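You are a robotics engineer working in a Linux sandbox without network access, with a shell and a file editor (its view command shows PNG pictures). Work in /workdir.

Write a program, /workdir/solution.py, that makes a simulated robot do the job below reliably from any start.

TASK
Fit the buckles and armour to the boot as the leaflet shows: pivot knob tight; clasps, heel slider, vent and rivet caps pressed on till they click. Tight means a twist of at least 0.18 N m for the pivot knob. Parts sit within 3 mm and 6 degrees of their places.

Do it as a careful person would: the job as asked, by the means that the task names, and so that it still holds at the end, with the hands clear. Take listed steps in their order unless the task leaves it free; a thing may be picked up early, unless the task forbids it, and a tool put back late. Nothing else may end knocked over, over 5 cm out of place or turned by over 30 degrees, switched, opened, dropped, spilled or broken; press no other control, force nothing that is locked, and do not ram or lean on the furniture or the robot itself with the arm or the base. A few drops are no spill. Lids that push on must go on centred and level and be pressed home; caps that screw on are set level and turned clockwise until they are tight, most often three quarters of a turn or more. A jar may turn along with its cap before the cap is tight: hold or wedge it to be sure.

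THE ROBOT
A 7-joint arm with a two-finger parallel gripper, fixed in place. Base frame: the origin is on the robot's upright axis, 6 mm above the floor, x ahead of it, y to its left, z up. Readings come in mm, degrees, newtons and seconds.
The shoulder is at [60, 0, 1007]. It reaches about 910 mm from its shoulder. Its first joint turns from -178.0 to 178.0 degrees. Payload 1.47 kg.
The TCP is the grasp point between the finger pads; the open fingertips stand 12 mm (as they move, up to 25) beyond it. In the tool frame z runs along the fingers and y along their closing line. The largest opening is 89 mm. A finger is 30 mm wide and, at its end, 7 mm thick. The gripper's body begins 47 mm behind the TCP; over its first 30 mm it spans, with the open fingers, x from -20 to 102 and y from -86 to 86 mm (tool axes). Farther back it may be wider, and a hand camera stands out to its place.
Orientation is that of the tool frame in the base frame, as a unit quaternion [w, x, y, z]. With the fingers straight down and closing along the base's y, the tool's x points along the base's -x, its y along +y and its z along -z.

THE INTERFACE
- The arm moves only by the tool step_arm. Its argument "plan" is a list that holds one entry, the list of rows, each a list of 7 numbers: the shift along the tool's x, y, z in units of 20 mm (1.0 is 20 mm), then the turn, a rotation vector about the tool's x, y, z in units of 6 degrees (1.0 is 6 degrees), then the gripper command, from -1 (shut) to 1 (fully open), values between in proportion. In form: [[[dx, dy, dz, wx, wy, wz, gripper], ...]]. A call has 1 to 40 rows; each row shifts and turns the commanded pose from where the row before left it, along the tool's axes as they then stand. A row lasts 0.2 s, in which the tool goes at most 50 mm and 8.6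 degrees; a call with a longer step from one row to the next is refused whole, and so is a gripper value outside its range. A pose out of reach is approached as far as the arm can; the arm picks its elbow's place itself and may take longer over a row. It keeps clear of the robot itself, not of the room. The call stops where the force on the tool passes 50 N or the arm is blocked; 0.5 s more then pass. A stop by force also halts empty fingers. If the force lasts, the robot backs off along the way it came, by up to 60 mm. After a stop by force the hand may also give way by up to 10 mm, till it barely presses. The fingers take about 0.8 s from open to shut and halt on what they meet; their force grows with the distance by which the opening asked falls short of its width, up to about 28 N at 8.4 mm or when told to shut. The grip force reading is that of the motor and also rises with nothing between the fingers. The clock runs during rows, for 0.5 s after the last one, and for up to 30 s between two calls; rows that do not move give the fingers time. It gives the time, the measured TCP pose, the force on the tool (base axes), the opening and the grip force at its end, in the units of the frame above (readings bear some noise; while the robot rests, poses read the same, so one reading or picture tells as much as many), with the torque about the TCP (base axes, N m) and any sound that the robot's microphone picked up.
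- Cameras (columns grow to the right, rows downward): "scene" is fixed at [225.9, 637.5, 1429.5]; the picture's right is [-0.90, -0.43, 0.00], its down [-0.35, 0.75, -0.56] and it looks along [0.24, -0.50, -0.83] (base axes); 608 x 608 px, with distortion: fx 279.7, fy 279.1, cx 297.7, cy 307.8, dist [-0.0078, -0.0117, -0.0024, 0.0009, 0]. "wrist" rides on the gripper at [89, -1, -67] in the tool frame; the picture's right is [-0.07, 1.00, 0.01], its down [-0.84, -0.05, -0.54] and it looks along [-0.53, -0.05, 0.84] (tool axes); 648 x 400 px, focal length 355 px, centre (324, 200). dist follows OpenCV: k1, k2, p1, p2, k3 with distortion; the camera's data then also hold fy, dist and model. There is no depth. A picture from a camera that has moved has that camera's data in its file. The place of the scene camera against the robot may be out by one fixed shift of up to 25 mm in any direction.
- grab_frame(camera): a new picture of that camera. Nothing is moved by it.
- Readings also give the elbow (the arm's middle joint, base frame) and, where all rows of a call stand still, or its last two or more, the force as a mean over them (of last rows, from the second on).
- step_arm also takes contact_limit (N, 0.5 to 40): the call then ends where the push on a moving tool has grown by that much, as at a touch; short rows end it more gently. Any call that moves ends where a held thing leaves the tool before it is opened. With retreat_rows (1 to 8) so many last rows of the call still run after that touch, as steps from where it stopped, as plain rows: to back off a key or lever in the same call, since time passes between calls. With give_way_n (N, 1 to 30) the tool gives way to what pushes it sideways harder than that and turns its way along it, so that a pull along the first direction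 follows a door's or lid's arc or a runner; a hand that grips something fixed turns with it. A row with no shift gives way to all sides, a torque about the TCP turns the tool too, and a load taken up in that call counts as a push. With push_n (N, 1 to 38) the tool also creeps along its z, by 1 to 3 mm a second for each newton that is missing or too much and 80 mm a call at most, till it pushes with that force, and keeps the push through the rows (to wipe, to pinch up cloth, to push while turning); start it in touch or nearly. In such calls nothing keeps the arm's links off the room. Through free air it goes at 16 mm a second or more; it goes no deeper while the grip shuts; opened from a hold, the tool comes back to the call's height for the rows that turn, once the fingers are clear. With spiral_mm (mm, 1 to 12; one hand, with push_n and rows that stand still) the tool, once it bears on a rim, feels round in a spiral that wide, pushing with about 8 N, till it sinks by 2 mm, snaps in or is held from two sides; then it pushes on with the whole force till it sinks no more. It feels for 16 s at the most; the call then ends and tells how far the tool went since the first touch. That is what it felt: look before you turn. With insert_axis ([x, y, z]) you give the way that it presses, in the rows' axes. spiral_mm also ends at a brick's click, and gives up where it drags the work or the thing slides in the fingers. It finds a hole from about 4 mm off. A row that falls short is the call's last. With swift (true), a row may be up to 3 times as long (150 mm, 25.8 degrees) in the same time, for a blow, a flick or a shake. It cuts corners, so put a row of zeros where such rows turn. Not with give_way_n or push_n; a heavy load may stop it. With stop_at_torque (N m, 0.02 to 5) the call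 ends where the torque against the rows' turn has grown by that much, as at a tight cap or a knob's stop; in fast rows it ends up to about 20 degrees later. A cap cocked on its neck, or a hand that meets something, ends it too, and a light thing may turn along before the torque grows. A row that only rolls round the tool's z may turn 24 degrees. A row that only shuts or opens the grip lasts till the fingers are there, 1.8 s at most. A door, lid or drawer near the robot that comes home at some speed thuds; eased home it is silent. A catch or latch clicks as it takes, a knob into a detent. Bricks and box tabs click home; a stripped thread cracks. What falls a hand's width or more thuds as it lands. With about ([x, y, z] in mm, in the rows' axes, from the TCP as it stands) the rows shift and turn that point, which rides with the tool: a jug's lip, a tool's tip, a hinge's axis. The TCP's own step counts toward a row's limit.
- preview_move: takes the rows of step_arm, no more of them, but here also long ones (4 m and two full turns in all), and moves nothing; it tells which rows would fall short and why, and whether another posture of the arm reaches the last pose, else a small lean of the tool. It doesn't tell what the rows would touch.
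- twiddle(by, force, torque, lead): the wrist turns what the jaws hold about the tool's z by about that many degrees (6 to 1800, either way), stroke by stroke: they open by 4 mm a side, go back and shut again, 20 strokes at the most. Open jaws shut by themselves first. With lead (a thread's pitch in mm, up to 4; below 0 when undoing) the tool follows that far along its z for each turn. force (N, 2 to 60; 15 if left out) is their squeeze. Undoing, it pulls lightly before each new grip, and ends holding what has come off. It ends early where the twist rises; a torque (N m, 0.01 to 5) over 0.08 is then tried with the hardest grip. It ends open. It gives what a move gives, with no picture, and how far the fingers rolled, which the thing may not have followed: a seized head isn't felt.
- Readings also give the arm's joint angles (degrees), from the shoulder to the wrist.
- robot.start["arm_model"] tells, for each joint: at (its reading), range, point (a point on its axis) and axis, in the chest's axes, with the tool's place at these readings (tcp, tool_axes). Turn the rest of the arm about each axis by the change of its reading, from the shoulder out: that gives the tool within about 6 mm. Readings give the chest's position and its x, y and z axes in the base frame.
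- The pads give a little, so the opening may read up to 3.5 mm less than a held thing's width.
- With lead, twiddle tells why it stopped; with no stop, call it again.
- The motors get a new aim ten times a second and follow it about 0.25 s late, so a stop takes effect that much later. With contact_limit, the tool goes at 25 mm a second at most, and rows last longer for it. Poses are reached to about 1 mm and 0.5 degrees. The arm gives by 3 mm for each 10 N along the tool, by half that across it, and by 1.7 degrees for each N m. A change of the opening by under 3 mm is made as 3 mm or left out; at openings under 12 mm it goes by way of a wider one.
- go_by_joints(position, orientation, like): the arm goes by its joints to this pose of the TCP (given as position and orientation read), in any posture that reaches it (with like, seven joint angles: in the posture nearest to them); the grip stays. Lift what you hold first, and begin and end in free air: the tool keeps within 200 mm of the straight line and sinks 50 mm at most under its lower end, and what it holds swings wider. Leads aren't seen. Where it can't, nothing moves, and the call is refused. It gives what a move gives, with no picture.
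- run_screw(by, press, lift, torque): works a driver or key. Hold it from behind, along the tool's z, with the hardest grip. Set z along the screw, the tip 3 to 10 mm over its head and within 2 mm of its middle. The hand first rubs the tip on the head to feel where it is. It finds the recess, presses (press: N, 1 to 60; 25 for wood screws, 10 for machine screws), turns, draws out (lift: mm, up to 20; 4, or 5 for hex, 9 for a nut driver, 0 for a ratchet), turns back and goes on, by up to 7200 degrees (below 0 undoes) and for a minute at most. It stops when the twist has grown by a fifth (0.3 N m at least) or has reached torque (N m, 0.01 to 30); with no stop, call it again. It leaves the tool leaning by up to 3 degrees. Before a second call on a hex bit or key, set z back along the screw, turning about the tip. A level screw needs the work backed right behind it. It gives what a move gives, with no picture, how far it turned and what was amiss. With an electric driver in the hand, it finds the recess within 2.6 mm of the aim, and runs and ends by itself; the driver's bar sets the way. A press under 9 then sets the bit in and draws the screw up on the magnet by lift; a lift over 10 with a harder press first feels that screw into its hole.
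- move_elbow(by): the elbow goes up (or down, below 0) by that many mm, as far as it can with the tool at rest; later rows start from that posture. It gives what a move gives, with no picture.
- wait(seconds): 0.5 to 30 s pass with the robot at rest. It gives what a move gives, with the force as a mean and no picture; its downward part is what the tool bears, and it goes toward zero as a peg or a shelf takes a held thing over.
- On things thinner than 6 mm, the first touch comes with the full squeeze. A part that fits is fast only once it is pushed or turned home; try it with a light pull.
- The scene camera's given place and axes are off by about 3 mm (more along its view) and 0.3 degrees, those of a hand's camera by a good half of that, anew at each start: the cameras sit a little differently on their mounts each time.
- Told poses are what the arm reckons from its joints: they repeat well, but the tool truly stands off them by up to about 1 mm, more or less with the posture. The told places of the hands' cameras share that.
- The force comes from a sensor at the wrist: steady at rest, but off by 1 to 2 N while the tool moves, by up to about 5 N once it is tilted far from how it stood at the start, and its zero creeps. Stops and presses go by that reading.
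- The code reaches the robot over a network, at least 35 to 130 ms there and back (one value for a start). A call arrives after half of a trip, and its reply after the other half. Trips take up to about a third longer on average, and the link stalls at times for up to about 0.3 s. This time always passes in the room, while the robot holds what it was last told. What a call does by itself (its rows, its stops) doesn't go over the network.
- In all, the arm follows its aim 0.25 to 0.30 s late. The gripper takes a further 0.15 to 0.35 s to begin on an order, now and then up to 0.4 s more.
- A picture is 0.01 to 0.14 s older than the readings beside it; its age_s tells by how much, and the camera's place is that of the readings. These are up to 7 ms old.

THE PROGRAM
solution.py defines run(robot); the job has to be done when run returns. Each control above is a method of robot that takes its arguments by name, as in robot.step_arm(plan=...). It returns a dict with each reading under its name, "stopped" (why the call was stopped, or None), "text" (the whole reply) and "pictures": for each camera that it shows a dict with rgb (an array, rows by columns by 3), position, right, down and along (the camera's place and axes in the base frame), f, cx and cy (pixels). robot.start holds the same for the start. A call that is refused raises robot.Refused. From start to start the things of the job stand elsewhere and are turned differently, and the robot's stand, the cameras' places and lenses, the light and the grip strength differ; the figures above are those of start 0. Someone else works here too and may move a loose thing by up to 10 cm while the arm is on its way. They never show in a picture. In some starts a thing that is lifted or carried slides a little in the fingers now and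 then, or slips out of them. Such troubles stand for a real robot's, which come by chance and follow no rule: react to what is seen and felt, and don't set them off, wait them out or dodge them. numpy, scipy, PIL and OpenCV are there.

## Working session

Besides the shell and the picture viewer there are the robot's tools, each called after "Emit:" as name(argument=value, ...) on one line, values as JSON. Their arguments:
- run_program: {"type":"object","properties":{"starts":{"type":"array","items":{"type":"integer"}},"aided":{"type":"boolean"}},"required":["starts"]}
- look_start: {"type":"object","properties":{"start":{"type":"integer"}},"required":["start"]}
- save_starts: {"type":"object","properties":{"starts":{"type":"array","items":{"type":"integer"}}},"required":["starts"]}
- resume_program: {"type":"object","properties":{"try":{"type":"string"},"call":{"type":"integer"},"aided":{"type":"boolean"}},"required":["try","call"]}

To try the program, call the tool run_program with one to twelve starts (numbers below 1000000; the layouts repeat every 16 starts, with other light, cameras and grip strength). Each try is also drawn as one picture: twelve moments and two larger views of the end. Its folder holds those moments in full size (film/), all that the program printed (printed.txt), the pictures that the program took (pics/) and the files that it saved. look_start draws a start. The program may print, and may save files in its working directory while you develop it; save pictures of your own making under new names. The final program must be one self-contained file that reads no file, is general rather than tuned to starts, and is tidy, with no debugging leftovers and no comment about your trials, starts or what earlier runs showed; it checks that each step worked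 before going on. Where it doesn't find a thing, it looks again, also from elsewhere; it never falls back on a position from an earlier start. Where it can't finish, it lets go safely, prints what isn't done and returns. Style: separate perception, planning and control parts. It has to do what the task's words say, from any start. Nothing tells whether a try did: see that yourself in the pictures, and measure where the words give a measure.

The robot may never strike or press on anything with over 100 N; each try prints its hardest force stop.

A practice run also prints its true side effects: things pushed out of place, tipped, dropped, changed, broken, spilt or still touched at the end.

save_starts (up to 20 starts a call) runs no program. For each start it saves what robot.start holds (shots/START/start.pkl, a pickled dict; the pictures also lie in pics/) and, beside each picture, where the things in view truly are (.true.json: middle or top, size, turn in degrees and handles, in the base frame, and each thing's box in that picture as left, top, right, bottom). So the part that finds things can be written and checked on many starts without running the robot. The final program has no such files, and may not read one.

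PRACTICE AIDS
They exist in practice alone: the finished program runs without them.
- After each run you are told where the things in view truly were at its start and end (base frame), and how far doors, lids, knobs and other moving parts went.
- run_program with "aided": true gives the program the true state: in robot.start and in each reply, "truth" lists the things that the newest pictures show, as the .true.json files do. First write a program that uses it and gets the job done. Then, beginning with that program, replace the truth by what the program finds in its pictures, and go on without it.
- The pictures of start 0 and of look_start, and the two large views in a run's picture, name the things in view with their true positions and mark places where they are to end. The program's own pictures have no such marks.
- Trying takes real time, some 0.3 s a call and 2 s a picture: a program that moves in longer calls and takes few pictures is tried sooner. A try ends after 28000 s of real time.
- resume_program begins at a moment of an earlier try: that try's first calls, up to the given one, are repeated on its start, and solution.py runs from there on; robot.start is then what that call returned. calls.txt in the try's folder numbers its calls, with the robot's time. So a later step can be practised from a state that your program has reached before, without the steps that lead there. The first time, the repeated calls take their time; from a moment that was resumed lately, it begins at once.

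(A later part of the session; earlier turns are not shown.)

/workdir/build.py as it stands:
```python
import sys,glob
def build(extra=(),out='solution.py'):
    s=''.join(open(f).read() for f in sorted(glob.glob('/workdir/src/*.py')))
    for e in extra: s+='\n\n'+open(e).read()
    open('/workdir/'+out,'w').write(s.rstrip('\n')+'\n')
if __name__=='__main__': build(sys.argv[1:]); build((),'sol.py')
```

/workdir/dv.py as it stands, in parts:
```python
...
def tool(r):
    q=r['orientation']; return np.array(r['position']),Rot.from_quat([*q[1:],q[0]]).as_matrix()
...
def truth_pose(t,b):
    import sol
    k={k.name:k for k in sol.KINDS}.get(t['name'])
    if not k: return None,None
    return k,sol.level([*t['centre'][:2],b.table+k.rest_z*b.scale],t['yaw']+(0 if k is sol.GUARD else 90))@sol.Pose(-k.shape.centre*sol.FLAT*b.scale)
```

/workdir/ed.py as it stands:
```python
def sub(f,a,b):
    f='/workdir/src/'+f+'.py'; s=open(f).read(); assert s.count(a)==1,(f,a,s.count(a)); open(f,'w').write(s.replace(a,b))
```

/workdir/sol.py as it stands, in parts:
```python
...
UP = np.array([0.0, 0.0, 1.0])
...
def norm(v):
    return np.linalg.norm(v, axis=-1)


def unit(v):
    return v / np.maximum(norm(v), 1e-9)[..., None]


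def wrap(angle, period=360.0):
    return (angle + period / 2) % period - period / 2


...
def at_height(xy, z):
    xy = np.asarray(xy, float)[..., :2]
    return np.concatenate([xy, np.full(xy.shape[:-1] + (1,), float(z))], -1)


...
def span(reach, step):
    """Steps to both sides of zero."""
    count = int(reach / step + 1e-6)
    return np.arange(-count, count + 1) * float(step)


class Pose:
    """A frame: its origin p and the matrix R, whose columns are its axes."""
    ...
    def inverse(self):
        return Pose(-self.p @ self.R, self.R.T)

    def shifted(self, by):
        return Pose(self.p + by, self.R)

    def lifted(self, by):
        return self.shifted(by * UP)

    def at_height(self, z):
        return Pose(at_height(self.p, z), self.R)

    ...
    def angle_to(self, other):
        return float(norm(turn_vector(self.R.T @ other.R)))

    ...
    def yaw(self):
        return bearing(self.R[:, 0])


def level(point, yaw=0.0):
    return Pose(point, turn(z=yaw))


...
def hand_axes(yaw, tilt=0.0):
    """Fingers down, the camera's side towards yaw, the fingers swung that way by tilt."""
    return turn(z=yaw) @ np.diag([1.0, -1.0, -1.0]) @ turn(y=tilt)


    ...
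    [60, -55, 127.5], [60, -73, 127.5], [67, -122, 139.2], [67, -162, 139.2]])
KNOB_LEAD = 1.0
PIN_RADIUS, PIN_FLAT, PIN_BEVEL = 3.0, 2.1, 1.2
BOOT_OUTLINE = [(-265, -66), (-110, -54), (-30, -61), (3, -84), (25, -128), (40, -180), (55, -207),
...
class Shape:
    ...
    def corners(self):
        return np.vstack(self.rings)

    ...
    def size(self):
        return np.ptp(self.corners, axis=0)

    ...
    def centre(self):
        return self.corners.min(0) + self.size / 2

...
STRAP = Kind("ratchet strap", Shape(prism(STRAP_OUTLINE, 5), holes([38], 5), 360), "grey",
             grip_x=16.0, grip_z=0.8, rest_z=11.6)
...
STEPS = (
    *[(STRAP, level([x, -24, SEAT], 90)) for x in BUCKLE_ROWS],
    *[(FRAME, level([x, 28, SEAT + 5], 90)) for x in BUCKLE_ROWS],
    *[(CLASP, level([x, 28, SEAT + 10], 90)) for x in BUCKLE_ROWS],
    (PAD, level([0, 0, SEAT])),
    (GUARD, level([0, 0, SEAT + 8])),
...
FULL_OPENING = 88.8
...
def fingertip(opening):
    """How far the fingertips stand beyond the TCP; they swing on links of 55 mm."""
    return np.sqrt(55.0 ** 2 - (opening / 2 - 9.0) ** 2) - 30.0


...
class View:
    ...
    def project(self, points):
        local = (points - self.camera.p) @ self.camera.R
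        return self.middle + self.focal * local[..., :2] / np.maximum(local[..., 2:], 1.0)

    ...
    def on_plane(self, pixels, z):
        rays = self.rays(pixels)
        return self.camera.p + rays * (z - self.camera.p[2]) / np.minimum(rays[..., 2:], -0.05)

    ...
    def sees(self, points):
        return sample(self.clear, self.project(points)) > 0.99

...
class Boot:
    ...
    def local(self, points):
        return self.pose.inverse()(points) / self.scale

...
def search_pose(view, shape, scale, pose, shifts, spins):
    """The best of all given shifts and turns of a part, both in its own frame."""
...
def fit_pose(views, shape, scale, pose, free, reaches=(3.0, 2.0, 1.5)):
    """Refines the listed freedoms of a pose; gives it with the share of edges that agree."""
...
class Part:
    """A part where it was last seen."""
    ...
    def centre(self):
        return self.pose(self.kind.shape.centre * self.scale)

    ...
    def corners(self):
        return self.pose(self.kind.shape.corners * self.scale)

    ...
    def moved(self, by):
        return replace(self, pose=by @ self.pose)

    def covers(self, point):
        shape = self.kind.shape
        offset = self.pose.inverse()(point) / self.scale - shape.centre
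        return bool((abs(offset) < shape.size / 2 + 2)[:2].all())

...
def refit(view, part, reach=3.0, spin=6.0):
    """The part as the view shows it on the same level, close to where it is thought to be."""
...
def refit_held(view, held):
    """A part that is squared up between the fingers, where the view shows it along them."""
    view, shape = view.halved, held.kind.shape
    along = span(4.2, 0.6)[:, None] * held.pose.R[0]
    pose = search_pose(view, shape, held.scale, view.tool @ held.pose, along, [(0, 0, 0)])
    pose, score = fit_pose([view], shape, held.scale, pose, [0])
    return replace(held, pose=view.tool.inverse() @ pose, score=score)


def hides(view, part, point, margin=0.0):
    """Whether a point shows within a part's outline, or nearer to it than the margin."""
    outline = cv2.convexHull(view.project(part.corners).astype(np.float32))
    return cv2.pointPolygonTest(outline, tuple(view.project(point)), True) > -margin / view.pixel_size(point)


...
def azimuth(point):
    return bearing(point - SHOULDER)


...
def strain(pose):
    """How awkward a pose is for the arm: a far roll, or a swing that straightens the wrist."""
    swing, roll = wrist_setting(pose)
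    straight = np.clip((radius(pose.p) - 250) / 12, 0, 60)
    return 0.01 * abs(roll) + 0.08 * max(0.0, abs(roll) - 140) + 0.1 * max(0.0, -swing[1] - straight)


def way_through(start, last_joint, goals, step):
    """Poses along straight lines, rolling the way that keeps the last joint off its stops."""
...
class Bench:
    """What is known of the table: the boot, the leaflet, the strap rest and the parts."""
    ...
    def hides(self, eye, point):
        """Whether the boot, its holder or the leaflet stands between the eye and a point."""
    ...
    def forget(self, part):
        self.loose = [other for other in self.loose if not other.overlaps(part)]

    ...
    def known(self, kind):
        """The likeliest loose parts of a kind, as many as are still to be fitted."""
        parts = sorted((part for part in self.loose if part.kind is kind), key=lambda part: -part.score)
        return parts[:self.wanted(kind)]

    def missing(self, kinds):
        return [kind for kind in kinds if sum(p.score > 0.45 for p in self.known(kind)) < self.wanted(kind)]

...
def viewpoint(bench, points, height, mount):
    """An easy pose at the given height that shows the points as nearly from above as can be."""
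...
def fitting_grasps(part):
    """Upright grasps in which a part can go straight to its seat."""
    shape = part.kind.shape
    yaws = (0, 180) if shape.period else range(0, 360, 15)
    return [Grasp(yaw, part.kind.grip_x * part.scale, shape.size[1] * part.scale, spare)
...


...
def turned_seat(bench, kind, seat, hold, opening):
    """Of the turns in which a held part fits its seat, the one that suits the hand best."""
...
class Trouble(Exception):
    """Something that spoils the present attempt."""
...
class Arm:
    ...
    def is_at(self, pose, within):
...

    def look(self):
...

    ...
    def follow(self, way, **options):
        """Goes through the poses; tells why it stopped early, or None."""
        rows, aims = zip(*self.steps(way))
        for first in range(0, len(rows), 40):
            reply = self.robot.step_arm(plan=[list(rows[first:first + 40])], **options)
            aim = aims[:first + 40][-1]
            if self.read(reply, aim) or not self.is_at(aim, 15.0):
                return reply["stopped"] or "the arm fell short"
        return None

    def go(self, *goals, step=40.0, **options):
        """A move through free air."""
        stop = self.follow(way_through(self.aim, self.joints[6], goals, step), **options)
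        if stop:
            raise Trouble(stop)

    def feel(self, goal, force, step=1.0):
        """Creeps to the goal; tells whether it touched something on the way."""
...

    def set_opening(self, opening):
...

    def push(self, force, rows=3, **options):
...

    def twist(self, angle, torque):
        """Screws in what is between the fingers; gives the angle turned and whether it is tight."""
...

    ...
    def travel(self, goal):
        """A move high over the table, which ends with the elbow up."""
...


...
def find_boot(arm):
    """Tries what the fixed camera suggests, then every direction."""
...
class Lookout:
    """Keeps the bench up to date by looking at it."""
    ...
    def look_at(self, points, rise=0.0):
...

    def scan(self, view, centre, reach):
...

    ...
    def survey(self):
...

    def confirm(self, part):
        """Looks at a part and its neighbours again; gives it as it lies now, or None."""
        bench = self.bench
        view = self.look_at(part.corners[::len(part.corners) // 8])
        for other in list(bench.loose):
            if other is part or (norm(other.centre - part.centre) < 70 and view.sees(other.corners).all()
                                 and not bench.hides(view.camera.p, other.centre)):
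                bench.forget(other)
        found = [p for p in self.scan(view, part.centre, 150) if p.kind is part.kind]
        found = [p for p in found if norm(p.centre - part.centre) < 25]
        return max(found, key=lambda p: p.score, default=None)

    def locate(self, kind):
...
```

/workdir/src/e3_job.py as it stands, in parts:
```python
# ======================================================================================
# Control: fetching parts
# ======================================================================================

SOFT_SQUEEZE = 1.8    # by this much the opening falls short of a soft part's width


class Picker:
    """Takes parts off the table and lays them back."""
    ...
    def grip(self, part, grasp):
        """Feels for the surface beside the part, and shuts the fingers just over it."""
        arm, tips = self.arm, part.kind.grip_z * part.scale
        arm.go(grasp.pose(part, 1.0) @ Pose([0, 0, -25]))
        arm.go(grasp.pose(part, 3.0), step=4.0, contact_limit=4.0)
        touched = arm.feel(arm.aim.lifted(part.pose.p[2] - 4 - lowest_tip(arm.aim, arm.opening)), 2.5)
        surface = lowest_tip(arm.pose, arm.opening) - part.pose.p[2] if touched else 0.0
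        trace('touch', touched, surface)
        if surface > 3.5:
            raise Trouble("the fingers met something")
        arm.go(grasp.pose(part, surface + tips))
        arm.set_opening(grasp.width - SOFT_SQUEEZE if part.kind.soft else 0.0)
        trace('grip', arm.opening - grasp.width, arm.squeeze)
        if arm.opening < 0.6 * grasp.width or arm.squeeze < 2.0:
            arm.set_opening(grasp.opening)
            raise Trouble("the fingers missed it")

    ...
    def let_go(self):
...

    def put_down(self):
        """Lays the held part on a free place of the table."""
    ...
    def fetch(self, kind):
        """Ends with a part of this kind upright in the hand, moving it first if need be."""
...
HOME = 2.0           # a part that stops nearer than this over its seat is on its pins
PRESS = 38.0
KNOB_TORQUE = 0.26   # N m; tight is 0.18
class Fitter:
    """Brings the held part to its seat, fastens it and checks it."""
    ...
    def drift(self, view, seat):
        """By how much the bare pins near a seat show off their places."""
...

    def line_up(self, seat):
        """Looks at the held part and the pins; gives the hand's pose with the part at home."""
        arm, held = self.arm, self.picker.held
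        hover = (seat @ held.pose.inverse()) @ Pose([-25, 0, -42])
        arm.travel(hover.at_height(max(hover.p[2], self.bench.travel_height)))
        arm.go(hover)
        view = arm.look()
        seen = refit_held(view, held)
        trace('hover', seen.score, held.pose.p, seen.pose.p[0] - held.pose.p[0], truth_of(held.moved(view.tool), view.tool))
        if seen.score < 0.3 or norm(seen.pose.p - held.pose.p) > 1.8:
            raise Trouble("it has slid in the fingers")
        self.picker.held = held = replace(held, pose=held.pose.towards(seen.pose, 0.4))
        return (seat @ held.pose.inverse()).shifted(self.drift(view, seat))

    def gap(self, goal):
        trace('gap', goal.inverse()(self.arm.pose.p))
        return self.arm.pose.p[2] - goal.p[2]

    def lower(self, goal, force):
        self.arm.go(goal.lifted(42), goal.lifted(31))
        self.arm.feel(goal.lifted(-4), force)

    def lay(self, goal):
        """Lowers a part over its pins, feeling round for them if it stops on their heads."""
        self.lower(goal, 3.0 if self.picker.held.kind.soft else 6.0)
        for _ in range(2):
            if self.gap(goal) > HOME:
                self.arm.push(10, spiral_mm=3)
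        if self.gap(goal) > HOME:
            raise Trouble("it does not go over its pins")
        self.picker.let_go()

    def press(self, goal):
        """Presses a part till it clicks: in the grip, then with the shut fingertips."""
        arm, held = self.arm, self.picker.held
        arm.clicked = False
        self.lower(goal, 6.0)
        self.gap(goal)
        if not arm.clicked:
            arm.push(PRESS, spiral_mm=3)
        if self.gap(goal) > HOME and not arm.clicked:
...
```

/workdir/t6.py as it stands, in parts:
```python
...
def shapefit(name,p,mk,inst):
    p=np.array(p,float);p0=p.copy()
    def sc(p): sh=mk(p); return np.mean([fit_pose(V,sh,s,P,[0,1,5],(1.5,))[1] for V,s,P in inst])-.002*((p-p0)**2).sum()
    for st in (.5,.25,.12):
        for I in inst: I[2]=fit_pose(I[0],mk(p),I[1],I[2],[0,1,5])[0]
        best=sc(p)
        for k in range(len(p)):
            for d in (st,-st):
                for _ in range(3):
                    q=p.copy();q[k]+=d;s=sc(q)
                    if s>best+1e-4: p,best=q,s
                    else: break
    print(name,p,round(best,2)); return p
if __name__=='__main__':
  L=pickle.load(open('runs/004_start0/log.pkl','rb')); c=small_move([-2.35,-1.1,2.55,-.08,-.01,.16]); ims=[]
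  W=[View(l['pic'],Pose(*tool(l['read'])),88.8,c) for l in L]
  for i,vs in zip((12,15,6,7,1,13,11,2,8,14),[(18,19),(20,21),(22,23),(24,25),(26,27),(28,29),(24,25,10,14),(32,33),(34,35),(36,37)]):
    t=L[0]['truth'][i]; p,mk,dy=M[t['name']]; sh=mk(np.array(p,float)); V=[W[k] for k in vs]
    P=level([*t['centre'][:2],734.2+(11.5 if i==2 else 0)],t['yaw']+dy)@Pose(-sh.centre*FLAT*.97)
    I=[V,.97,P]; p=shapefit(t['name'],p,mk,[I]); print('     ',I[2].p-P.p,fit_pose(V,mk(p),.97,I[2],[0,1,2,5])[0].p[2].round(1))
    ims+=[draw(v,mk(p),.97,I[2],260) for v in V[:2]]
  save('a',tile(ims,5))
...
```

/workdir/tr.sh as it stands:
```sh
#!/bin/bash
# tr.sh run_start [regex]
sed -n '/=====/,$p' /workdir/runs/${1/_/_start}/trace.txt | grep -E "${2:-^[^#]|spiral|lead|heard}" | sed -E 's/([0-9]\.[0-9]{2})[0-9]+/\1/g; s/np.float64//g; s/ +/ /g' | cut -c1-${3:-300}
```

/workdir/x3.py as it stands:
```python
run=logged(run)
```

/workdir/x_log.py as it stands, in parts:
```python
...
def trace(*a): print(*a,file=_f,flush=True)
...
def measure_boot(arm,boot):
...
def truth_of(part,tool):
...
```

```bash
cd /workdir && for s in 16 2 3 4; do echo "--- $s"; ./tr.sh 018_$s '^hover|=====' 200 | awk '/=====/{n=$3} /hover/{gsub(/\[ /,"["); print n,$2,$6,$8,$9,$10,$12}' | tr '\n' ';'; echo; done; cat xk.py | head -50; grep -E "lead|push_n" runs/019_start16/trace.txt | cut -c1-230 | head -20
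```

```text
--- 16
strap 0.57 -0.24 [-0.5 -0.2 -1. tilt;strap 0.56 0.61 [0. -0.1 -0.9] 0;strap 0.53 2.10 [0.3 -0.5 -0.1] 2;frame 0.61 -0.13 [-0.1 -0.4 -1.4] 1;frame 0.62 0.77 [0.4 -0.3 -0.7] 0;frame 0.58 0.21 [0.2 -0.7 -1. tilt;clasp 0.55 -0.37 [-0.5 -0.3 -0.2] 0;clasp 0.59 -0.31 [-0. -0.1 -0.5] 1;clasp 0.58 0.07 [0.3 -0.6 -0.5] 0;pad 0.79 -0.43 [-0.3 -0.1 -0.6] 1;guard 0.81 0.02 [-0.2 0.4 -1. tilt;knob 0.81 -0.50 [0.5 0. 0.1] 0;vent 0.66 -0.38 [-0.6 -0.4 0.2] 0;slider 0.72 0.49 [0.7 -0.6 -0.4] 0;slider 0.75 -0.31 [-0.3 -0. -0.8] 0;cap 0.55 -0.63 [0.3 -0.3 -1.6] 0;cap 0.63 0.13 none   ;
--- 2
strap 0.68 -0.27 [0.4 -0.5 -1.1] 0;strap 0.49 2.54 [1.2 0. -1.5] 0;strap 0.74 -0.19 [0.6 0.1 -1. tilt;frame 0.60 -0.14 [0.6 -0.2 -0.4] 0;frame 0.63 -0.15 [0.8 -0.5 -0. tilt;frame 0.52 -0.66 [-0.2 -0.2 -0.3] 0;clasp 0.63 -0.19 [0.1 -0.5 -0.8] 0;clasp 0.57 -0.26 [-0.5 -0.2 -0.6] 0;clasp 0.57 -0.97 [-0.3 -0.5 0.3] 0;pad 0.81 -0.89 [0.1 -0.1 -0.9] 1;guard 0.87 -0.00 [0.6 -0.2 -0.8] 0;knob 0.85 -0.06 [0.3 -0. -0.6] 0;vent 0.64 -0.83 [-0.2 -0.3 -0.4] 0;slider 0.79 0.66 [1.2 -0.5 -0.1] 0;slider 0.84 -0.07 [-0.4 -0.5 -0.5] 0;cap 0.54 -0.13 [0.1 -0.4 0. tilt;cap 0.37 4.37 none   ;cap 0.41 5.14 none   ;cap 0.43 5.53 none   ;cap 0.37 4.81 none   ;
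--- 3
strap 0.71 -0.30 [0.4 0.7 -0.3] 0;strap 0.70 0.16 [1.3 0.2 -0.7] 0;strap 0.71 -0.07 [1.3 0.3 -1.6] 1;frame 0.59 0.02 [-0.1 0.3 0. tilt;frame 0.53 -0.26 [0.7 -0.3 -0.6] 0;frame 0.64 0.39 [0.5 -0.1 0.3] 0;clasp 0.46 2.29 [0.2 -0.4 1.9] 1;clasp 0.62 -0.15 [0.8 0.3 -0.2] 0;clasp 0.50 1.97 [-0.1 0.8 1.7] 1;clasp 0.56 -0.14 [0.1 0.2 0.4] 0;clasp 0.59 -0.02 [0. 0.3 0.6] 0;pad 0.75 -0.36 [0.2 0.4 -0.2] 1;guard 0.82 -0.43 [0.4 0.5 -0.1] 0;knob 0.75 0.50 [0.2 0.2 0.7] 0;vent 0.65 0.80 [-0.4 0.1 0.5] 1;slider 0.71 0.10 [-0.4 0.3 0.1] 0;slider 0.74 -0.22 [0. 0.5 -0.7] 1;cap 0.42 -0.60 none   ;cap 0.52 -0.42 [1.1 -0. 0.1] 0;
--- 4
strap 0.64 ] T [1. -0.5 tilt;strap 0.62 -0.40 [0.6 -0.4 -2. tilt;strap 0.60 0.19 [0.6 -0.2 -2. tilt;frame 0.69 -0.24 [-0.2 -0.5 0.1] 0;frame 0.64 -0.40 [0.1 -0.6 -0.1] 0;frame 0.60 0.87 [0.4 0.1 0.4] 1;clasp 0.61 -0.53 [0.1 -0.5 -0. tilt;clasp 0.56 0.54 [0.1 -0.4 0.5] 0;pad 0.63 1.69 [0.6 -0.5 1.2] 1;guard 0.43 0.16 [0.6 0.2 0.9] 3;knob 0.79 -0.26 [0.6 0.1 0.1] 0;vent 0.71 0.08 [-0.4 -0.6 0.2] 0;slider 0.58 0.47 [0.4 -0.9 -0.1] 0;slider 0.62 0.07 [0.2 -1. 0. tilt;cap 0.49 -0.35 [0.8 -0. -0.3] 0;cap 0.80 -0.38 none   ;
np.set_printoptions(precision=2,suppress=True,linewidth=170)
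def run(robot):
    arm=Arm(robot); arm.grip=-1.0
    def show(tag,r):
        y=robot.grab_frame(camera='wrist')
        print(tag,r['position'],r['force'],r['ft_torque'],r['gripper_width'],r['stopped'],r.get('heard'),[(t['centre'],t['tilt'],t['yaw']) for t in y['truth'] if t['name']=='pivot knob'])
    show('s',robot.start)
    for i in range(4):
        show('roll',robot.step_arm(plan=[[[0,0,0,0,0,3.3,-1]]*2]))
    show('open',robot.step_arm(plan=[[[0,0,0,0,0,0,-.2]]]))
    show('wait',robot.wait(seconds=2))grep: runs/019_start16/trace.txt: No such file or directory
```

```bash
cd /workdir && cp -r src src_v18 && cat > p1.py <<'EOF'
from ed import sub
# levels
sub('b_shapes','    rest_z: float = 0.0        # how far over the table it is kept\n','    levels: tuple = (0.0,)     # the heights over the table at which it is kept\n')
sub('b_shapes','grip_z=0.8, rest_z=11.6)','grip_z=0.8, levels=(12.2, 0.0))')
sub('c3_parts','''            for flip in (0, 180) if shape.period == 360 else (0,):
                pose = level(at_height(places[cell], table + kind.rest_z * scale), yaw[cell] + flip)
''','''            for flip, z in product((0, 180) if shape.period == 360 else (0,), kind.levels):
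                top = view.on_plane(view.project(places[cell]), table + (z + shape.rings[1][0, 2]) * scale)
                pose = level(at_height(top, table + z * scale), yaw[cell] + flip)
''')
sub('d_plan','''        self.rest = np.vstack([self.rest] + [strap.pose(cells) for strap in self.known(STRAP)])
''','''        straps = [strap for strap in self.known(STRAP) if strap.pose.p[2] > self.boot.table + 5]
        self.rest = np.vstack([self.rest] + [strap.pose(cells) for strap in straps])
''')
sub('d_plan','''        """Whether the boot, its holder or the leaflet stands between the eye and a point."""''','''        """Whether the boot, what is on it or the leaflet stands between the eye and a point."""''')
sub('d_plan','''        crossing = point + (self.leaflet[:, 2:] - point[2]) * ray
''','''        for part in self.fitted:
            rise = part.centre[2] - point[2]
            if rise > 30 and part.covers(point + rise * ray):
                return True
        crossing = point + (self.leaflet[:, 2:] - point[2]) * ray
''')
sub('d_plan','''def viewpoint(bench, points, height, mount):
    """An easy pose at the given height that shows the points as nearly from above as can be."""''','''def viewpoint(bench, points, height, mount, taken=()):
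    """An easy pose that shows the points nearly from above, from another side than views taken."""''')
sub('d_plan','''            options.append((0.004 * slant ** 2 + 2 * strain(pose) + abs(aside), pose))
''','''            repeats = sum(norm(unit(middle - view.camera.p) - ray) < 0.35 for view in taken)
            options.append((0.004 * slant ** 2 + 2 * strain(pose) + abs(aside) + 12 * repeats, pose))
''')
# arm
sub('e1_arm','''    def read(self, reply, aim=None):''','''    def call(self, control, **arguments):
        try:
            return getattr(self.robot, control)(**arguments)
        except self.robot.Refused as refusal:
            raise Trouble(f"the robot refused: {refusal}") from refusal

    def read(self, reply, aim=None):''')
sub('e1_arm','self.robot.grab_frame(camera="wrist")','self.call("grab_frame", camera="wrist")')
sub('e2_look','arm.robot.grab_frame(camera="scene")','arm.call("grab_frame", camera="scene")')
sub('e1_arm','self.robot.step_arm(plan=[list(rows','self.call("step_arm", plan=[list(rows')
sub('e1_arm','''    def push(self, force, rows=3, **options):
        self.read(self.robot.step_arm(plan=[[[0.0] * 6 + [self.grip]] * rows], push_n=force, **options))
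''','''    def push(self, force, rows=3, roll=0.0, **options):
        row = [0.0] * 5 + [roll / rows / 6.0, self.grip]
        self.read(self.call("step_arm", plan=[[row] * rows], push_n=force, **options))
''')
sub('e1_arm','''        """Screws in what is between the fingers; gives the angle turned and whether it is tight."""
        reply = self.robot.twiddle(by=angle, force=20, torque=torque, lead=KNOB_LEAD)
        return float(reply["fingers rolled"]), "torque asked" in str(self.read(reply))
''','''        """Screws in what is between the fingers; gives the angle turned and whether it is tight."""
        reply = self.call("twiddle", by=angle, force=20, torque=torque, lead=KNOB_LEAD)
        stop = str(self.read(reply))
        self.grip = grip_command(self.opening)
        if "nothing" in stop:
            raise Trouble("it is not between the fingers")
        return float(reply.get("fingers rolled", 0.0)), "torque asked" in stop
''')
sub('e1_arm','''        self.grip = float(np.clip(2 * opening / FULL_OPENING - 1, -1, 1))
''','''        self.grip = grip_command(opening)
''')
sub('e1_arm','''class Arm:
''','''def grip_command(opening):
    return float(np.clip(2 * opening / FULL_OPENING - 1, -1, 1))


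class Arm:
''')
sub('e1_arm','''        """Goes by the joints into the posture that has the elbow over the arm's line."""''','''        """Goes by the joints, if they allow it, into the posture with the elbow over the arm's line."""''')
sub('e1_arm','''        self.read(self.robot.go_by_joints(position=goal.p.tolist(), orientation=[w, x, y, z], like=like), goal)
''','''        try:
            self.read(self.robot.go_by_joints(position=goal.p.tolist(), orientation=[w, x, y, z], like=like), goal)
        except self.robot.Refused:
            self.go(goal)
''')
# look
sub('e2_look','''    def look_at(self, points, rise=0.0):
        pose = viewpoint(self.bench, points, self.bench.travel_height + rise, self.arm.mount)
''','''    def look_at(self, points, rise=0.0, taken=()):
        pose = viewpoint(self.bench, points, self.bench.travel_height + rise, self.arm.mount, taken)
''')
EOF
python3 p1.py; sed -i 's/k.rest_z/k.levels[0]/' dv.py; grep -n "rest_z" *.py src/*.py | grep -v "^sol" | head; ./tr.sh 018_3 '.' 250 | sed -n '/air vent/,/heel/p' | grep -A14 '^hover' | cut -c1-250; ./tr.sh 018_3 'spiral' 400 | cut -d']' -f1,2,4 | head -12
```

```text
p1.py:3:sub('b_shapes','    rest_z: float = 0.0        # how far over the table it is kept\n','    levels: tuple = (0.0,)     # the heights over the table at which it is kept\n')
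p1.py:4:sub('b_shapes','grip_z=0.8, rest_z=11.6)','grip_z=0.8, levels=(12.2, 0.0))')
p1.py:6:                pose = level(at_height(places[cell], table + kind.rest_z * scale), yaw[cell] + flip)
t14.py:23:        print(p.kind.name,'%.2f'%p.score,h.p,'%.1f'%wrap(p.pose.yaw-v.tool.yaw,180),'near %.2f'%q.score,hq.p[:2],'%.1f'%wrap(q.pose.yaw-v.tool.yaw,180),'plane-table %.2f'%(p.pose.p[2]-b.table-p.kind.rest_z*b.scale),'stereo',(r.p-p.pose.p)@v.tool.R)
t17.py:11:        v=V[i]; z=b.table+k.rest_z*s
hover 0.65 [-0.39 0. 25.86] 0.80 T [-0.4 0.1 0.5] tilt 1
pins [[0.0, -0.0], [0.1, -0.1]]
#556 lower/go 2 [549.0, 233.9, 924.2] F [-1.0, 0.2, 0.0] w 25.2 27.8 [22, 16, 4, 104, -1, 60, -19] 
#557 lower/feel 36 {'contact_limit': 6.0} [549.4, 234.3, 894.9] F [-1.0, 0.5, 0.4] w 25.2 27.7 [22, 18, 4, 106, -2, 56, -19] stopped in row 34: touch
gap [ 0.36 0.3 -1.97]
#558 fit/press 3 {'push_n': 38.0, 'spiral_mm': 3} [549.1, 234.3, 894.9] F [-3.4, -0.4, 2.0] w 25.2 27.9 [21, 17, 5, 108, -2, 54, -19] the tool went since the first touch: [-0.4, -0.2, 0.1] | stopped in row 3: it sank and bears again, or is held from 
gap [ 0.15 0.09 -1.97]
#559 let_go/set_opening 1 [549.2, 234.8, 894.3] F [-0.5, -0.1, 0.0] w 32.9 0.0 [21, 17, 5, 108, -2, 54, -19] 
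#560 press/go 1 [548.3, 234.4, 912.6] F [-0.9, 0.3, -0.3] w 32.9 0.1 [21, 16, 5, 106, -2, 58, -19] 
#561 press/set_opening 1 [549.0, 234.5, 913.2] F [-0.8, 0.4, -0.2] w 0.0 22.6 [21, 16, 5, 106, -2, 58, -19] 
#562 press/feel 11 {'contact_limit': 4.0} [549.6, 234.8, 905.6] F [-0.6, 0.4, 0.4] w 0.0 21.8 [21, 17, 5, 106, -2, 57, -19] stopped in row 10: touch
#563 fit/press 8 {'push_n': 38.0} [549.3, 234.6, 904.2] F [-18.3, -8.3, 38.4] w 0.0 22.2 [21, 17, 5, 106, -2, 57, -19] heard: snap
#564 check/go 2 [548.9, 234.6, 930.6] F [-0.4, 0.2, -0.1] w 0.0 22.3 [21, 16, 5, 104, -2, 61, -19] 
TROUBLE the arm fell short
#565 rise/go 2 [549.4, 234.5, 974.5] F [-0.5, 0.4, -0.5] w 0.0 22.2 [21, 14, 5, 99, -1, 68, -19] 
#67 fit/lay 3 {'push_n': 10, 'spiral_mm': 3} [393.2, 462.9, 893.1] F [-0.3, -0.5, 0.7] the tool went since the first touch: [-0.6, -0.4, -8.0
#93 fit/lay 3 {'push_n': 10, 'spiral_mm': 3} [429.4, 426.4, 893.1] F [-0.1, -0.2, 0.2] the tool went since the first touch: [-0.7, -0.5, 0.0
#117 fit/lay 3 {'push_n': 10, 'spiral_mm': 3} [467.6, 390.5, 893.5] F [-0.4, 0.0, 0.6] the tool went since the first touch: [-0.6, -1.0, -8.0
#227 fit/lay 3 {'push_n': 10, 'spiral_mm': 3} [454.4, 451.8, 898.5] F [-5.1, -3.8, 10.8] the tool went since the first touch: [-0.2, 0.0, -0.1
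#251 fit/lay 3 {'push_n': 10, 'spiral_mm': 3} [490.8, 415.4, 898.3] F [-0.8, -0.1, 1.0] the tool went since the first touch: [-0.2, -0.4, -3.2
#319 fit/press 3 {'push_n': 38.0, 'spiral_mm': 3} [417.1, 487.2, 909.8] F [-1.1, -1.5, -1.0] the tool went since the first touch: [-0.7, -1.0, -3.0
#366 fit/press 3 {'push_n': 38.0, 'spiral_mm': 3} [454.6, 451.5, 909.3] F [-0.6, -0.1, 0.9] the tool went since the first touch: [-0.5, -0.5, -1.6
#412 fit/press 3 {'push_n': 38.0, 'spiral_mm': 3} [491.1, 414.9, 908.9] F [-0.6, 0.2, 0.0] the tool went since the first touch: [-0.5, -0.6, -1.9
#558 fit/press 3 {'push_n': 38.0, 'spiral_mm': 3} [549.1, 234.3, 894.9] F [-3.4, -0.4, 2.0] the tool went since the first touch: [-0.4, -0.2, 0.1
#652 fit/press 3 {'push_n': 38.0, 'spiral_mm': 3} [616.3, 294.7, 894.0] F [-3.3, -0.5, 1.5] the tool went since the first touch: [0.2, -0.6, -4.2
#675 fit/lay 3 {'push_n': 10, 'spiral_mm': 3} [501.0, 175.0, 893.7] F [-0.8, 0.6, 0.6] the tool went since the first touch: [-0.6, -0.6, -14.4
#716 fit/press 3 {'push_n': 38.0, 'spiral_mm': 3} [486.4, 160.9, 903.4] F [-0.4, 0.7, -0.2] the tool went since the first touch: [-0.6, -0.5, -5.3
```

```bash
cd /workdir && cat > p2.py <<'EOF'
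from ed import sub
sub('e1_arm','''        """A move through free air."""
        stop = self.follow(way_through(self.aim, self.joints[6], goals, step), **options)
        if stop:
''','''        """A move through free air; after a push the arm takes up its give first."""
        stop = self.follow(way_through(self.aim, self.joints[6], goals, step), **options)
        if stop == FELL_SHORT and self.is_at(goals[-1], 35.0):
            stop = self.follow(goals[-1:], **options)
        if stop:
''')
sub('e1_arm','or "the arm fell short"','or FELL_SHORT')
sub('e1_arm','''# ======================================================================================


class Trouble''','''# ======================================================================================

FELL_SHORT = "the arm fell short"


class Trouble''')
sub('e2_look','''        view = self.look_at(part.corners[::len(part.corners) // 8])
        for other in list(bench.loose):
            if other is part or (norm(other.centre - part.centre) < 70 and view.sees(other.corners).all()
                                 and not bench.hides(view.camera.p, other.centre)):
                bench.forget(other)
        found = [p for p in self.scan(view, part.centre, 150) if p.kind is part.kind]
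        found = [p for p in found if norm(p.centre - part.centre) < 25]
        return max(found, key=lambda p: p.score, default=None)
''','''        for _ in range(3):
            view = self.look_at(part.corners[::len(part.corners) // 8], taken=views)
            views.append(view)
            for other in list(bench.loose):
                if other is part or (norm(other.centre - part.centre) < 70 and view.sees(other.corners).all()
                                     and not any(bench.hides(view.camera.p, c) for c in other.corners[::3])):
                    bench.forget(other)
            found = [p for p in self.scan(view, part.centre, 150) if p.kind is part.kind]
            found = [p for p in found if norm(p.centre - part.centre) < 25]
            if found or not bench.missing([part.kind]):
                return max(found, key=lambda p: p.score, default=None)
        return None
''')
sub('e2_look','''gives it as it lies now, or None."""
        bench = self.bench
''','''gives it as it lies now, or None."""
        bench, views = self.bench, []
''')
s=open('src/e3_job.py').read()
s=s.replace("arm.squeeze < 2.0","arm.squeeze < 0.8")
i=s.index('    def line_up(self, seat):')
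s=s[:i]+'''    def line_up(self, seat):
        """Looks at the held part and the pins; gives the hand's pose with the part at home."""
        arm, held = self.arm, self.picker.held
        hover = (seat @ held.pose.inverse()) @ Pose([-25, 0, -42])
        arm.travel(hover.at_height(max(hover.p[2], self.bench.travel_height)))
        arm.go(hover)
        view = arm.look()
        seen = refit_held(view, held)
        slide = seen.pose.p[2] - held.pose.p[2]
        trace('hover', seen.score, held.pose.p, slide, truth_of(held.moved(view.tool), view.tool))
        if seen.score < 0.2:
            raise Trouble("it has shifted in the fingers")
        if seen.score > 0.45 and 1.0 < slide < 5.0:
            self.picker.held = held = seen
        return (seat @ held.pose.inverse()).shifted(self.drift(view, seat))

    def gap(self, goal):
        trace('gap', goal.inverse()(self.arm.pose.p))
        return self.arm.pose.p[2] - goal.p[2]

    def set_on(self, goal):
        """Lowers the held part over its pins, feeling round for them if it stops on their heads."""
        arm, kind = self.arm, self.picker.held.kind
        arm.go(goal.lifted(42), goal.lifted(31))
        arm.clicked = False
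        arm.feel(goal.lifted(-5), 3.0 if kind.soft else 6.0)
        if kind.fastening == "screwed":
            self.gap(goal)
            arm.push(4.0, rows=8, roll=150.0)
        elif kind.fastening == "pressed" and not arm.clicked:
            self.gap(goal)
            arm.push(PRESS, spiral_mm=3)
        for _ in range(2):
            if kind.fastening == "laid" and self.gap(goal) > HOME:
                arm.push(10.0, spiral_mm=3)
        if self.gap(goal) > {"laid": HOME, "pressed": 3.0, "screwed": 9.0}[kind.fastening] and not arm.clicked:
            raise Trouble("it does not go over its pins")
        self.picker.let_go()

    def press_top(self, part, force):
        """Presses on the middle of a part with the shut fingertips."""
        arm = self.arm
        top = part.pose([0.0, 0.0, part.kind.shape.size[2] * part.scale])
        above = Pose(top + (fingertip(0.0) + 12) * UP, hand_axes(arm.aim.yaw))
        arm.go(above)
        arm.set_opening(0.0)
        arm.feel(above.lifted(-15), 4.0)
        trace('top', arm.pose.p[2] - fingertip(0.0) - top[2])
        arm.push(force, rows=8)
        arm.go(above.lifted(20))

    def is_seated(self, part):
        """Looks whether the part lies on its seat."""
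        self.arm.go(self.arm.aim.lifted(50))
        view = self.arm.look()
        seen = refit(view.halved, part, reach=2.0, spin=4.0)
        trace('check', seen.score, (seen.pose.p - part.pose.p) @ view.tool.R, wrap(seen.pose.yaw - part.pose.yaw), truth_of(part, view.tool))
        return seen.score > 0.3 and norm(seen.centre - part.centre) < 2.0 and seen.pose.angle_to(part.pose) < 4.0

    def click(self, part):
        for _ in range(3):
            if not self.arm.clicked:
                self.press_top(part, PRESS)
        self.is_seated(part)
        return self.arm.clicked

    def tighten(self, part):
        """Turns the knob till it is tight."""
        arm = self.arm
        grasp = replace(fitting_grasps(part)[0], yaw=azimuth(part.centre) - part.pose.yaw)
        home = grasp.pose(part, part.kind.grip_z * part.scale)
        gap = KNOB_THREAD
        for _ in range(8):
            arm.go(home.lifted(max(gap - 1.0, 0.0)), contact_limit=12.0)
            angle, tight = arm.twist(720, KNOB_TORQUE)
            gap -= KNOB_LEAD * angle / 360
            trace('screw', angle, tight, gap)
            if tight:
                return self.is_seated(part)
        return False

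    def fit(self, kind, place):
        self.picker.fetch(kind)
        seat = turned_seat(self.bench, kind, self.bench.seat(place), self.picker.held.pose, self.arm.opening + 8)
        self.set_on(self.line_up(seat))
        part = Part(kind, seat, self.bench.boot.scale)
        if not {"laid": self.is_seated, "pressed": self.click, "screwed": self.tighten}[kind.fastening](part):
            print(kind.name, 'NOT SEATED?')
        self.bench.fitted.append(part)
        self.picker.rise()


def run(robot):
    arm = Arm(robot)
    bench = Bench(measure_boot(arm, find_boot(arm)))
    lookout = Lookout(arm, bench)
    picker = Picker(arm, bench, lookout)
    fitter = Fitter(arm, bench, picker)
    lookout.survey()
    for kind, place in STEPS:
        trace('=====', kind.name)
        for _ in range(5):
            try:
                picker.rise()
                if picker.held:
                    picker.put_down()
                fitter.fit(kind, place)
                break
            except Trouble as why:
                print(kind.name, str(why)[:60])
                trace('TROUBLE', why)
                if isinstance(why, Slipped):
                    picker.held = None
                    arm.set_opening(FULL_OPENING)
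                    spot, views = at_height(arm.pose.p, bench.boot.table), []
                    picker.rise()
                    for _ in range(3):
                        views.append(lookout.look_at(spot[None], 30, views))
                        lookout.scan(views[-1], spot, 200)
                    trace('fell', bench.boot.local(spot), [(t['tilt'], bench.boot.local(t['centre']).round()) for t in TRUTH['now'] if t['name'] == kind.name])
                if 'not found' in str(why):
                    break
    picker.rise()
'''
open('src/e3_job.py','w').write(s)
sub('b_shapes','KNOB_LEAD = 1.0\n','KNOB_LEAD, KNOB_THREAD = 1.0, 6.0\n')
sub('c3_parts','''    """A part that is squared up between the fingers, where the view shows it along them."""
    view, shape = view.halved, held.kind.shape
    along = span(4.2, 0.6)[:, None] * held.pose.R[0]
    pose = search_pose(view, shape, held.scale, view.tool @ held.pose, along, [(0, 0, 0)])
    pose, score = fit_pose([view], shape, held.scale, pose, [0])
''','''    """A part that is squared up between the fingers, as far down them as the view shows it."""
    view, shape = view.halved, held.kind.shape
    slides = (span(3.6, 0.6)[:, None] - 1.8) * UP
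    pose = search_pose(view, shape, held.scale, view.tool @ held.pose, slides, [(0, 0, 0)])
    pose, score = fit_pose([view], shape, held.scale, pose, [2])
''')
EOF
python3 p2.py && python3 build.py x_log.py x3.py && python3 -c "import sol"
```

```text
(no output)
```

Emit:
run_program(starts=[5,6,7,8,9,10], aided=true)

```text
start 5: the program ran to its end; ended at 1249 s after 624 calls; force stops 0; side effects: none; picture: runs/020_start5/film.png
truly, at the start (base frame, mm): ratchet strap middle [58.0, 617.0, 765.0], turned -29.0 degrees; buckle frame middle [260.0, 710.0, 755.0], turned -52.0 degrees; ratchet strap middle [101.0, 593.0, 765.0], turned -29.0 degrees; buckle frame middle [245.0, 487.0, 755.0], turned -85.0 degrees; ratchet strap middle [144.0, 570.0, 765.0], turned -29.0 degrees; buckle frame middle [752.0, 156.0, 755.0], turned 131.0 degrees; ankle pad middle [640.0, 74.0, 754.0], turned -18.0 degrees; ankle guard middle [577.0, 176.0, 754.0], turned -9.0 degrees; toe slider middle [759.0, 49.0, 755.0], turned -40.0 degrees; buckle clasp middle [323.0, 426.0, 758.0], turned -39.0 degrees; buckle clasp middle [358.0, 365.0, 758.0], turned -48.0 degrees; buckle clasp middle [437.0, 326.0, 758.0], turned -42.0 degrees; pivot knob middle [591.0, -2.0, 757.0], turned -30.0 degrees; heel slider middle [670.0, 206.0, 757.0], turned -16.0 degrees; air vent middle [653.0, 3.0, 756.0], turned 144.0 degrees; rivet cap middle [880.0, 220.0, 756.0], turned -17.0 degrees
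truly, at the end (base frame, mm): ratchet strap middle [403.0, 445.0, 878.0], turned -44.0 degrees; buckle frame middle [439.0, 483.0, 886.0], turned -44.0 degrees; ratchet strap middle [442.0, 407.0, 878.0], turned -44.0 degrees; buckle frame middle [478.0, 445.0, 886.0], turned 136.0 degrees; ratchet strap middle [363.0, 483.0, 878.0], turned -44.0 degrees; buckle frame middle [401.0, 521.0, 886.0], turned 136.0 degrees; ankle pad middle [542.0, 344.0, 880.0], turned -3.0 degrees; ankle guard middle [530.0, 355.0, 889.0], turned -45.0 degrees; toe slider middle [489.0, 191.0, 881.0], turned -44.0 degrees; buckle clasp middle [400.0, 521.0, 894.0], turned -44.0 degrees; buckle clasp middle [439.0, 483.0, 894.0], turned -44.0 degrees; buckle clasp middle [479.0, 445.0, 894.0], turned 136.0 degrees; pivot knob middle [541.0, 344.0, 900.0], turned 32.0 degrees; heel slider middle [612.0, 319.0, 883.0], turned -44.0 degrees; air vent middle [540.0, 254.0, 882.0], turned 136.0 degrees; rivet cap middle [475.0, 176.0, 893.0], turned -89.0 degrees

start 6: the program ran to its end; ended at 1126 s after 598 calls; force stops 0; side effects: none; picture: runs/020_start6/film.png
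truly, at the start (base frame, mm): ratchet strap middle [26.0, 592.0, 759.0], turned -21.0 degrees; buckle frame middle [80.0, 702.0, 750.0], turned -19.0 degrees; ratchet strap middle [72.0, 575.0, 759.0], turned -21.0 degrees; buckle frame middle [164.0, 686.0, 750.0], turned -59.0 degrees; ratchet strap middle [119.0, 557.0, 759.0], turned -21.0 degrees; buckle frame middle [205.0, 626.0, 750.0], turned -60.0 degrees; ankle pad middle [539.0, 77.0, 748.0], turned -60.0 degrees; ankle guard middle [645.0, 177.0, 749.0], turned -71.0 degrees; toe slider middle [682.0, 102.0, 750.0], turned -62.0 degrees; buckle clasp middle [336.0, 377.0, 752.0], turned -3.0 degrees; buckle clasp middle [303.0, 267.0, 752.0], turned 5.0 degrees; buckle clasp middle [412.0, 269.0, 752.0], turned -60.0 degrees; pivot knob middle [591.0, 120.0, 751.0], turned -57.0 degrees; heel slider middle [566.0, 204.0, 751.0], turned -3.0 degrees; air vent middle [723.0, 394.0, 750.0], turned -10.0 degrees; rivet cap middle [610.0, 19.0, 750.0], turned -29.0 degrees
truly, at the end (base frame, mm): ratchet strap middle [318.0, 505.0, 869.0], turned -40.0 degrees; buckle frame middle [432.0, 476.0, 877.0], turned -40.0 degrees; ratchet strap middle [399.0, 437.0, 869.0], turned -40.0 degrees; buckle frame middle [351.0, 544.0, 877.0], turned 140.0 degrees; ratchet strap middle [359.0, 471.0, 869.0], turned -40.0 degrees; buckle frame middle [392.0, 510.0, 877.0], turned 140.0 degrees; ankle pad middle [501.0, 383.0, 871.0], turned -85.0 degrees; ankle guard middle [489.0, 392.0, 879.0], turned -40.0 degrees; toe slider middle [461.0, 231.0, 872.0], turned -40.0 degrees; buckle clasp middle [432.0, 476.0, 885.0], turned -40.0 degrees; buckle clasp middle [391.0, 510.0, 885.0], turned -40.0 degrees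; buckle clasp middle [351.0, 544.0, 885.0], turned -40.0 degrees; pivot knob middle [500.0, 383.0, 891.0], turned -52.0 degrees; heel slider middle [570.0, 364.0, 874.0], turned 140.0 degrees; air vent middle [505.0, 295.0, 873.0], turned -40.0 degrees; rivet cap middle [448.0, 216.0, 884.0], turned 6.0 degrees
heel slider it slipped out of the fingers
heel slider it slipped out of the fingers

start 7: the program ran to its end; ended at 1146 s after 575 calls; force stops 0; side effects: none; picture: runs/020_start7/film.png
truly, at the start (base frame, mm): ratchet strap middle [45.0, 618.0, 764.0], turned -49.0 degrees; buckle frame middle [303.0, 360.0, 754.0], turned 158.0 degrees; ratchet strap middle [76.0, 582.0, 764.0], turned -49.0 degrees; buckle frame middle [-9.0, 701.0, 754.0], turned 119.0 degrees; ratchet strap middle [108.0, 546.0, 764.0], turned -49.0 degrees; buckle frame middle [680.0, 70.0, 754.0], turned 115.0 degrees; ankle pad middle [482.0, 98.0, 753.0], turned -49.0 degrees; ankle guard middle [571.0, 171.0, 753.0], turned -72.0 degrees; toe slider middle [230.0, 672.0, 754.0], turned 111.0 degrees; buckle clasp middle [214.0, 503.0, 757.0], turned -70.0 degrees; buckle clasp middle [159.0, 700.0, 757.0], turned -56.0 degrees; buckle clasp middle [370.0, 346.0, 757.0], turned -8.0 degrees; pivot knob middle [751.0, 193.0, 756.0], turned -36.0 degrees; heel slider middle [647.0, 220.0, 756.0], turned -22.0 degrees; air vent middle [570.0, 41.0, 755.0], turned -58.0 degrees; rivet cap middle [615.0, 303.0, 754.0], turned -66.0 degrees
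truly, at the end (base frame, mm): ratchet strap middle [298.0, 527.0, 878.0], turned -44.0 degrees; buckle frame middle [375.0, 527.0, 887.0], turned -43.0 degrees; ratchet strap middle [378.0, 451.0, 878.0], turned -44.0 degrees; buckle frame middle [336.0, 566.0, 887.0], turned 136.0 degrees; ratchet strap middle [338.0, 489.0, 878.0], turned -44.0 degrees; buckle frame middle [415.0, 489.0, 887.0], turned 136.0 degrees; ankle guard middle [468.0, 398.0, 889.0], turned -44.0 degrees; toe slider middle [428.0, 233.0, 881.0], turned 136.0 degrees; buckle clasp middle [375.0, 527.0, 895.0], turned 137.0 degrees; buckle clasp middle [415.0, 489.0, 895.0], turned -44.0 degrees; buckle clasp middle [336.0, 565.0, 895.0], turned 136.0 degrees; pivot knob middle [479.0, 388.0, 901.0], turned -58.0 degrees; heel slider middle [550.0, 363.0, 883.0], turned -43.0 degrees; air vent middle [478.0, 297.0, 882.0], turned -44.0 degrees; rivet cap middle [413.0, 218.0, 893.0], turned -82.0 degrees; rivet cap middle [442.0, 248.0, 893.0], turned -31.0 degrees
ankle pad NOT SEATED?

start 8: the program ran to its end; ended at 1039 s after 533 calls; force stops 0; side effects: none; picture: runs/020_start8/film.png
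truly, at the start (base frame, mm): ratchet strap middle [42.0, 596.0, 751.0], turned -46.0 degrees; buckle frame middle [145.0, 701.0, 742.0], turned -28.0 degrees; ratchet strap middle [76.0, 561.0, 751.0], turned -46.0 degrees; buckle frame middle [543.0, -44.0, 742.0], turned 163.0 degrees; ratchet strap middle [109.0, 526.0, 751.0], turned -46.0 degrees; buckle frame middle [202.0, 611.0, 742.0], turned -37.0 degrees; ankle pad middle [492.0, 46.0, 741.0], turned -35.0 degrees; ankle guard middle [578.0, 78.0, 741.0], turned -54.0 degrees; toe slider middle [637.0, 5.0, 742.0], turned -99.0 degrees; buckle clasp middle [302.0, 356.0, 745.0], turned -18.0 degrees; buckle clasp middle [212.0, 325.0, 745.0], turned -51.0 degrees; buckle clasp middle [392.0, 261.0, 745.0], turned -104.0 degrees; pivot knob middle [753.0, 125.0, 744.0], turned -16.0 degrees; heel slider middle [655.0, 166.0, 744.0], turned -70.0 degrees; air vent middle [167.0, 471.0, 743.0], turned 167.0 degrees; rivet cap middle [533.0, -118.0, 742.0], turned -7.0 degrees
truly, at the end (base frame, mm): ratchet strap middle [368.0, 393.0, 871.0], turned -49.0 degrees; buckle frame middle [447.0, 386.0, 879.0], turned -49.0 degrees; ratchet strap middle [330.0, 437.0, 871.0], turned -49.0 degrees; buckle frame middle [409.0, 430.0, 879.0], turned 131.0 degrees; ratchet strap middle [405.0, 350.0, 871.0], turned -49.0 degrees; buckle frame middle [372.0, 472.0, 879.0], turned -49.0 degrees; ankle guard middle [493.0, 288.0, 882.0], turned -49.0 degrees; toe slider middle [436.0, 121.0, 874.0], turned -49.0 degrees; buckle clasp middle [409.0, 430.0, 888.0], turned -49.0 degrees; buckle clasp middle [372.0, 473.0, 888.0], turned 131.0 degrees; buckle clasp middle [447.0, 387.0, 888.0], turned 131.0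 degrees; heel slider middle [574.0, 244.0, 876.0], turned -49.0 degrees; air vent middle [494.0, 182.0, 875.0], turned 131.0 degrees; rivet cap middle [419.0, 107.0, 886.0], turned 22.0 degrees; rivet cap middle [452.0, 135.0, 886.0], turned 26.0 degrees

start 9: the program ran to its end; ended at 1133 s after 602 calls; force stops 0; side effects: none; picture: runs/020_start9/film.png
truly, at the start (base frame, mm): ratchet strap middle [453.0, 265.0, 749.0], turned -58.0 degrees; buckle frame middle [597.0, 349.0, 739.0], turned -87.0 degrees; ratchet strap middle [479.0, 224.0, 749.0], turned -58.0 degrees; buckle frame middle [654.0, 218.0, 739.0], turned -74.0 degrees; ratchet strap middle [505.0, 182.0, 749.0], turned -58.0 degrees; buckle frame middle [646.0, 172.0, 739.0], turned -82.0 degrees; ankle pad middle [422.0, -358.0, 738.0], turned -61.0 degrees; ankle guard middle [498.0, -408.0, 738.0], turned -110.0 degrees; toe slider middle [477.0, -500.0, 739.0], turned -100.0 degrees; buckle clasp middle [482.0, 27.0, 741.0], turned -71.0 degrees; buckle clasp middle [409.0, -96.0, 741.0], turned -97.0 degrees; buckle clasp middle [388.0, -61.0, 741.0], turned -83.0 degrees; pivot knob middle [344.0, -456.0, 740.0], turned -57.0 degrees; heel slider middle [743.0, -368.0, 740.0], turned -78.0 degrees; air vent middle [675.0, -370.0, 740.0], turned -67.0 degrees; rivet cap middle [511.0, -592.0, 739.0], turned -79.0 degrees
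truly, at the end (base frame, mm): ratchet strap middle [575.0, -94.0, 853.0], turned -94.0 degrees; buckle frame middle [623.0, -97.0, 861.0], turned -94.0 degrees; buckle frame middle [631.0, 4.0, 861.0], turned -95.0 degrees; buckle frame middle [628.0, -47.0, 861.0], turned -94.0 degrees; ankle pad middle [589.0, -203.0, 855.0], turned -85.0 degrees; ankle guard middle [590.0, -188.0, 863.0], turned -94.0 degrees; toe slider middle [449.0, -256.0, 856.0], turned -94.0 degrees; buckle clasp middle [628.0, -47.0, 868.0], turned -94.0 degrees; buckle clasp middle [631.0, 4.0, 868.0], turned 86.0 degrees; buckle clasp middle [624.0, -97.0, 868.0], turned -94.0 degrees; pivot knob middle [589.0, -202.0, 874.0], turned 50.0 degrees; heel slider middle [613.0, -267.0, 858.0], turned -95.0 degrees; air vent middle [524.0, -255.0, 857.0], turned -95.0 degrees; rivet cap middle [468.0, -257.0, 867.0], turned -37.0 degrees; rivet cap middle [430.0, -254.0, 867.0], turned -77.0 degrees
buckle clasp it is no longer where it was
ankle pad NOT SEATED?

start 10: the program ran to its end; ended at 1174 s after 633 calls; force stops 0; side effects: none; picture: runs/020_start10/film.png
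truly, at the start (base frame, mm): ratchet strap middle [559.0, -55.0, 761.0], turned -126.0 degrees; buckle frame middle [559.0, -229.0, 752.0], turned -131.0 degrees; ratchet strap middle [528.0, -98.0, 761.0], turned -126.0 degrees; buckle frame middle [636.0, -149.0, 752.0], turned -154.0 degrees; ratchet strap middle [497.0, -141.0, 761.0], turned -126.0 degrees; buckle frame middle [115.0, -719.0, 752.0], turned -142.0 degrees; ankle pad middle [110.0, -503.0, 751.0], turned -97.0 degrees; ankle guard middle [141.0, -602.0, 751.0], turned -92.0 degrees; toe slider middle [278.0, -403.0, 752.0], turned 32.0 degrees; buckle clasp middle [157.0, -783.0, 755.0], turned -105.0 degrees; buckle clasp middle [635.0, -262.0, 755.0], turned 88.0 degrees; buckle clasp middle [345.0, -385.0, 755.0], turned -167.0 degrees; pivot knob middle [60.0, -598.0, 754.0], turned -122.0 degrees; heel slider middle [327.0, -768.0, 754.0], turned -147.0 degrees; air vent middle [436.0, -283.0, 753.0], turned -118.0 degrees; rivet cap middle [16.0, -695.0, 752.0], turned -158.0 degrees
truly, at the end (base frame, mm): ratchet strap middle [440.0, -405.0, 871.0], turned -135.0 degrees; buckle frame middle [476.0, -440.0, 879.0], turned -134.0 degrees; ratchet strap middle [403.0, -442.0, 871.0], turned -135.0 degrees; buckle frame middle [439.0, -478.0, 879.0], turned -134.0 degrees; ratchet strap middle [477.0, -367.0, 871.0], turned -135.0 degrees; buckle frame middle [513.0, -402.0, 879.0], turned -134.0 degrees; ankle pad middle [341.0, -539.0, 873.0], turned -134.0 degrees; ankle guard middle [351.0, -528.0, 881.0], turned -135.0 degrees; toe slider middle [193.0, -488.0, 874.0], turned -134.0 degrees; buckle clasp middle [514.0, -403.0, 887.0], turned -134.0 degrees; buckle clasp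 middle [477.0, -441.0, 887.0], turned 46.0 degrees; buckle clasp middle [440.0, -478.0, 887.0], turned -134.0 degrees; pivot knob middle [341.0, -539.0, 893.0], turned 61.0 degrees; heel slider middle [317.0, -607.0, 876.0], turned -134.0 degrees; air vent middle [254.0, -537.0, 875.0], turned -135.0 degrees; rivet cap middle [179.0, -473.0, 886.0], turned -145.0 degrees
buckle clasp the fingers missed it
ankle pad the fingers missed it
```

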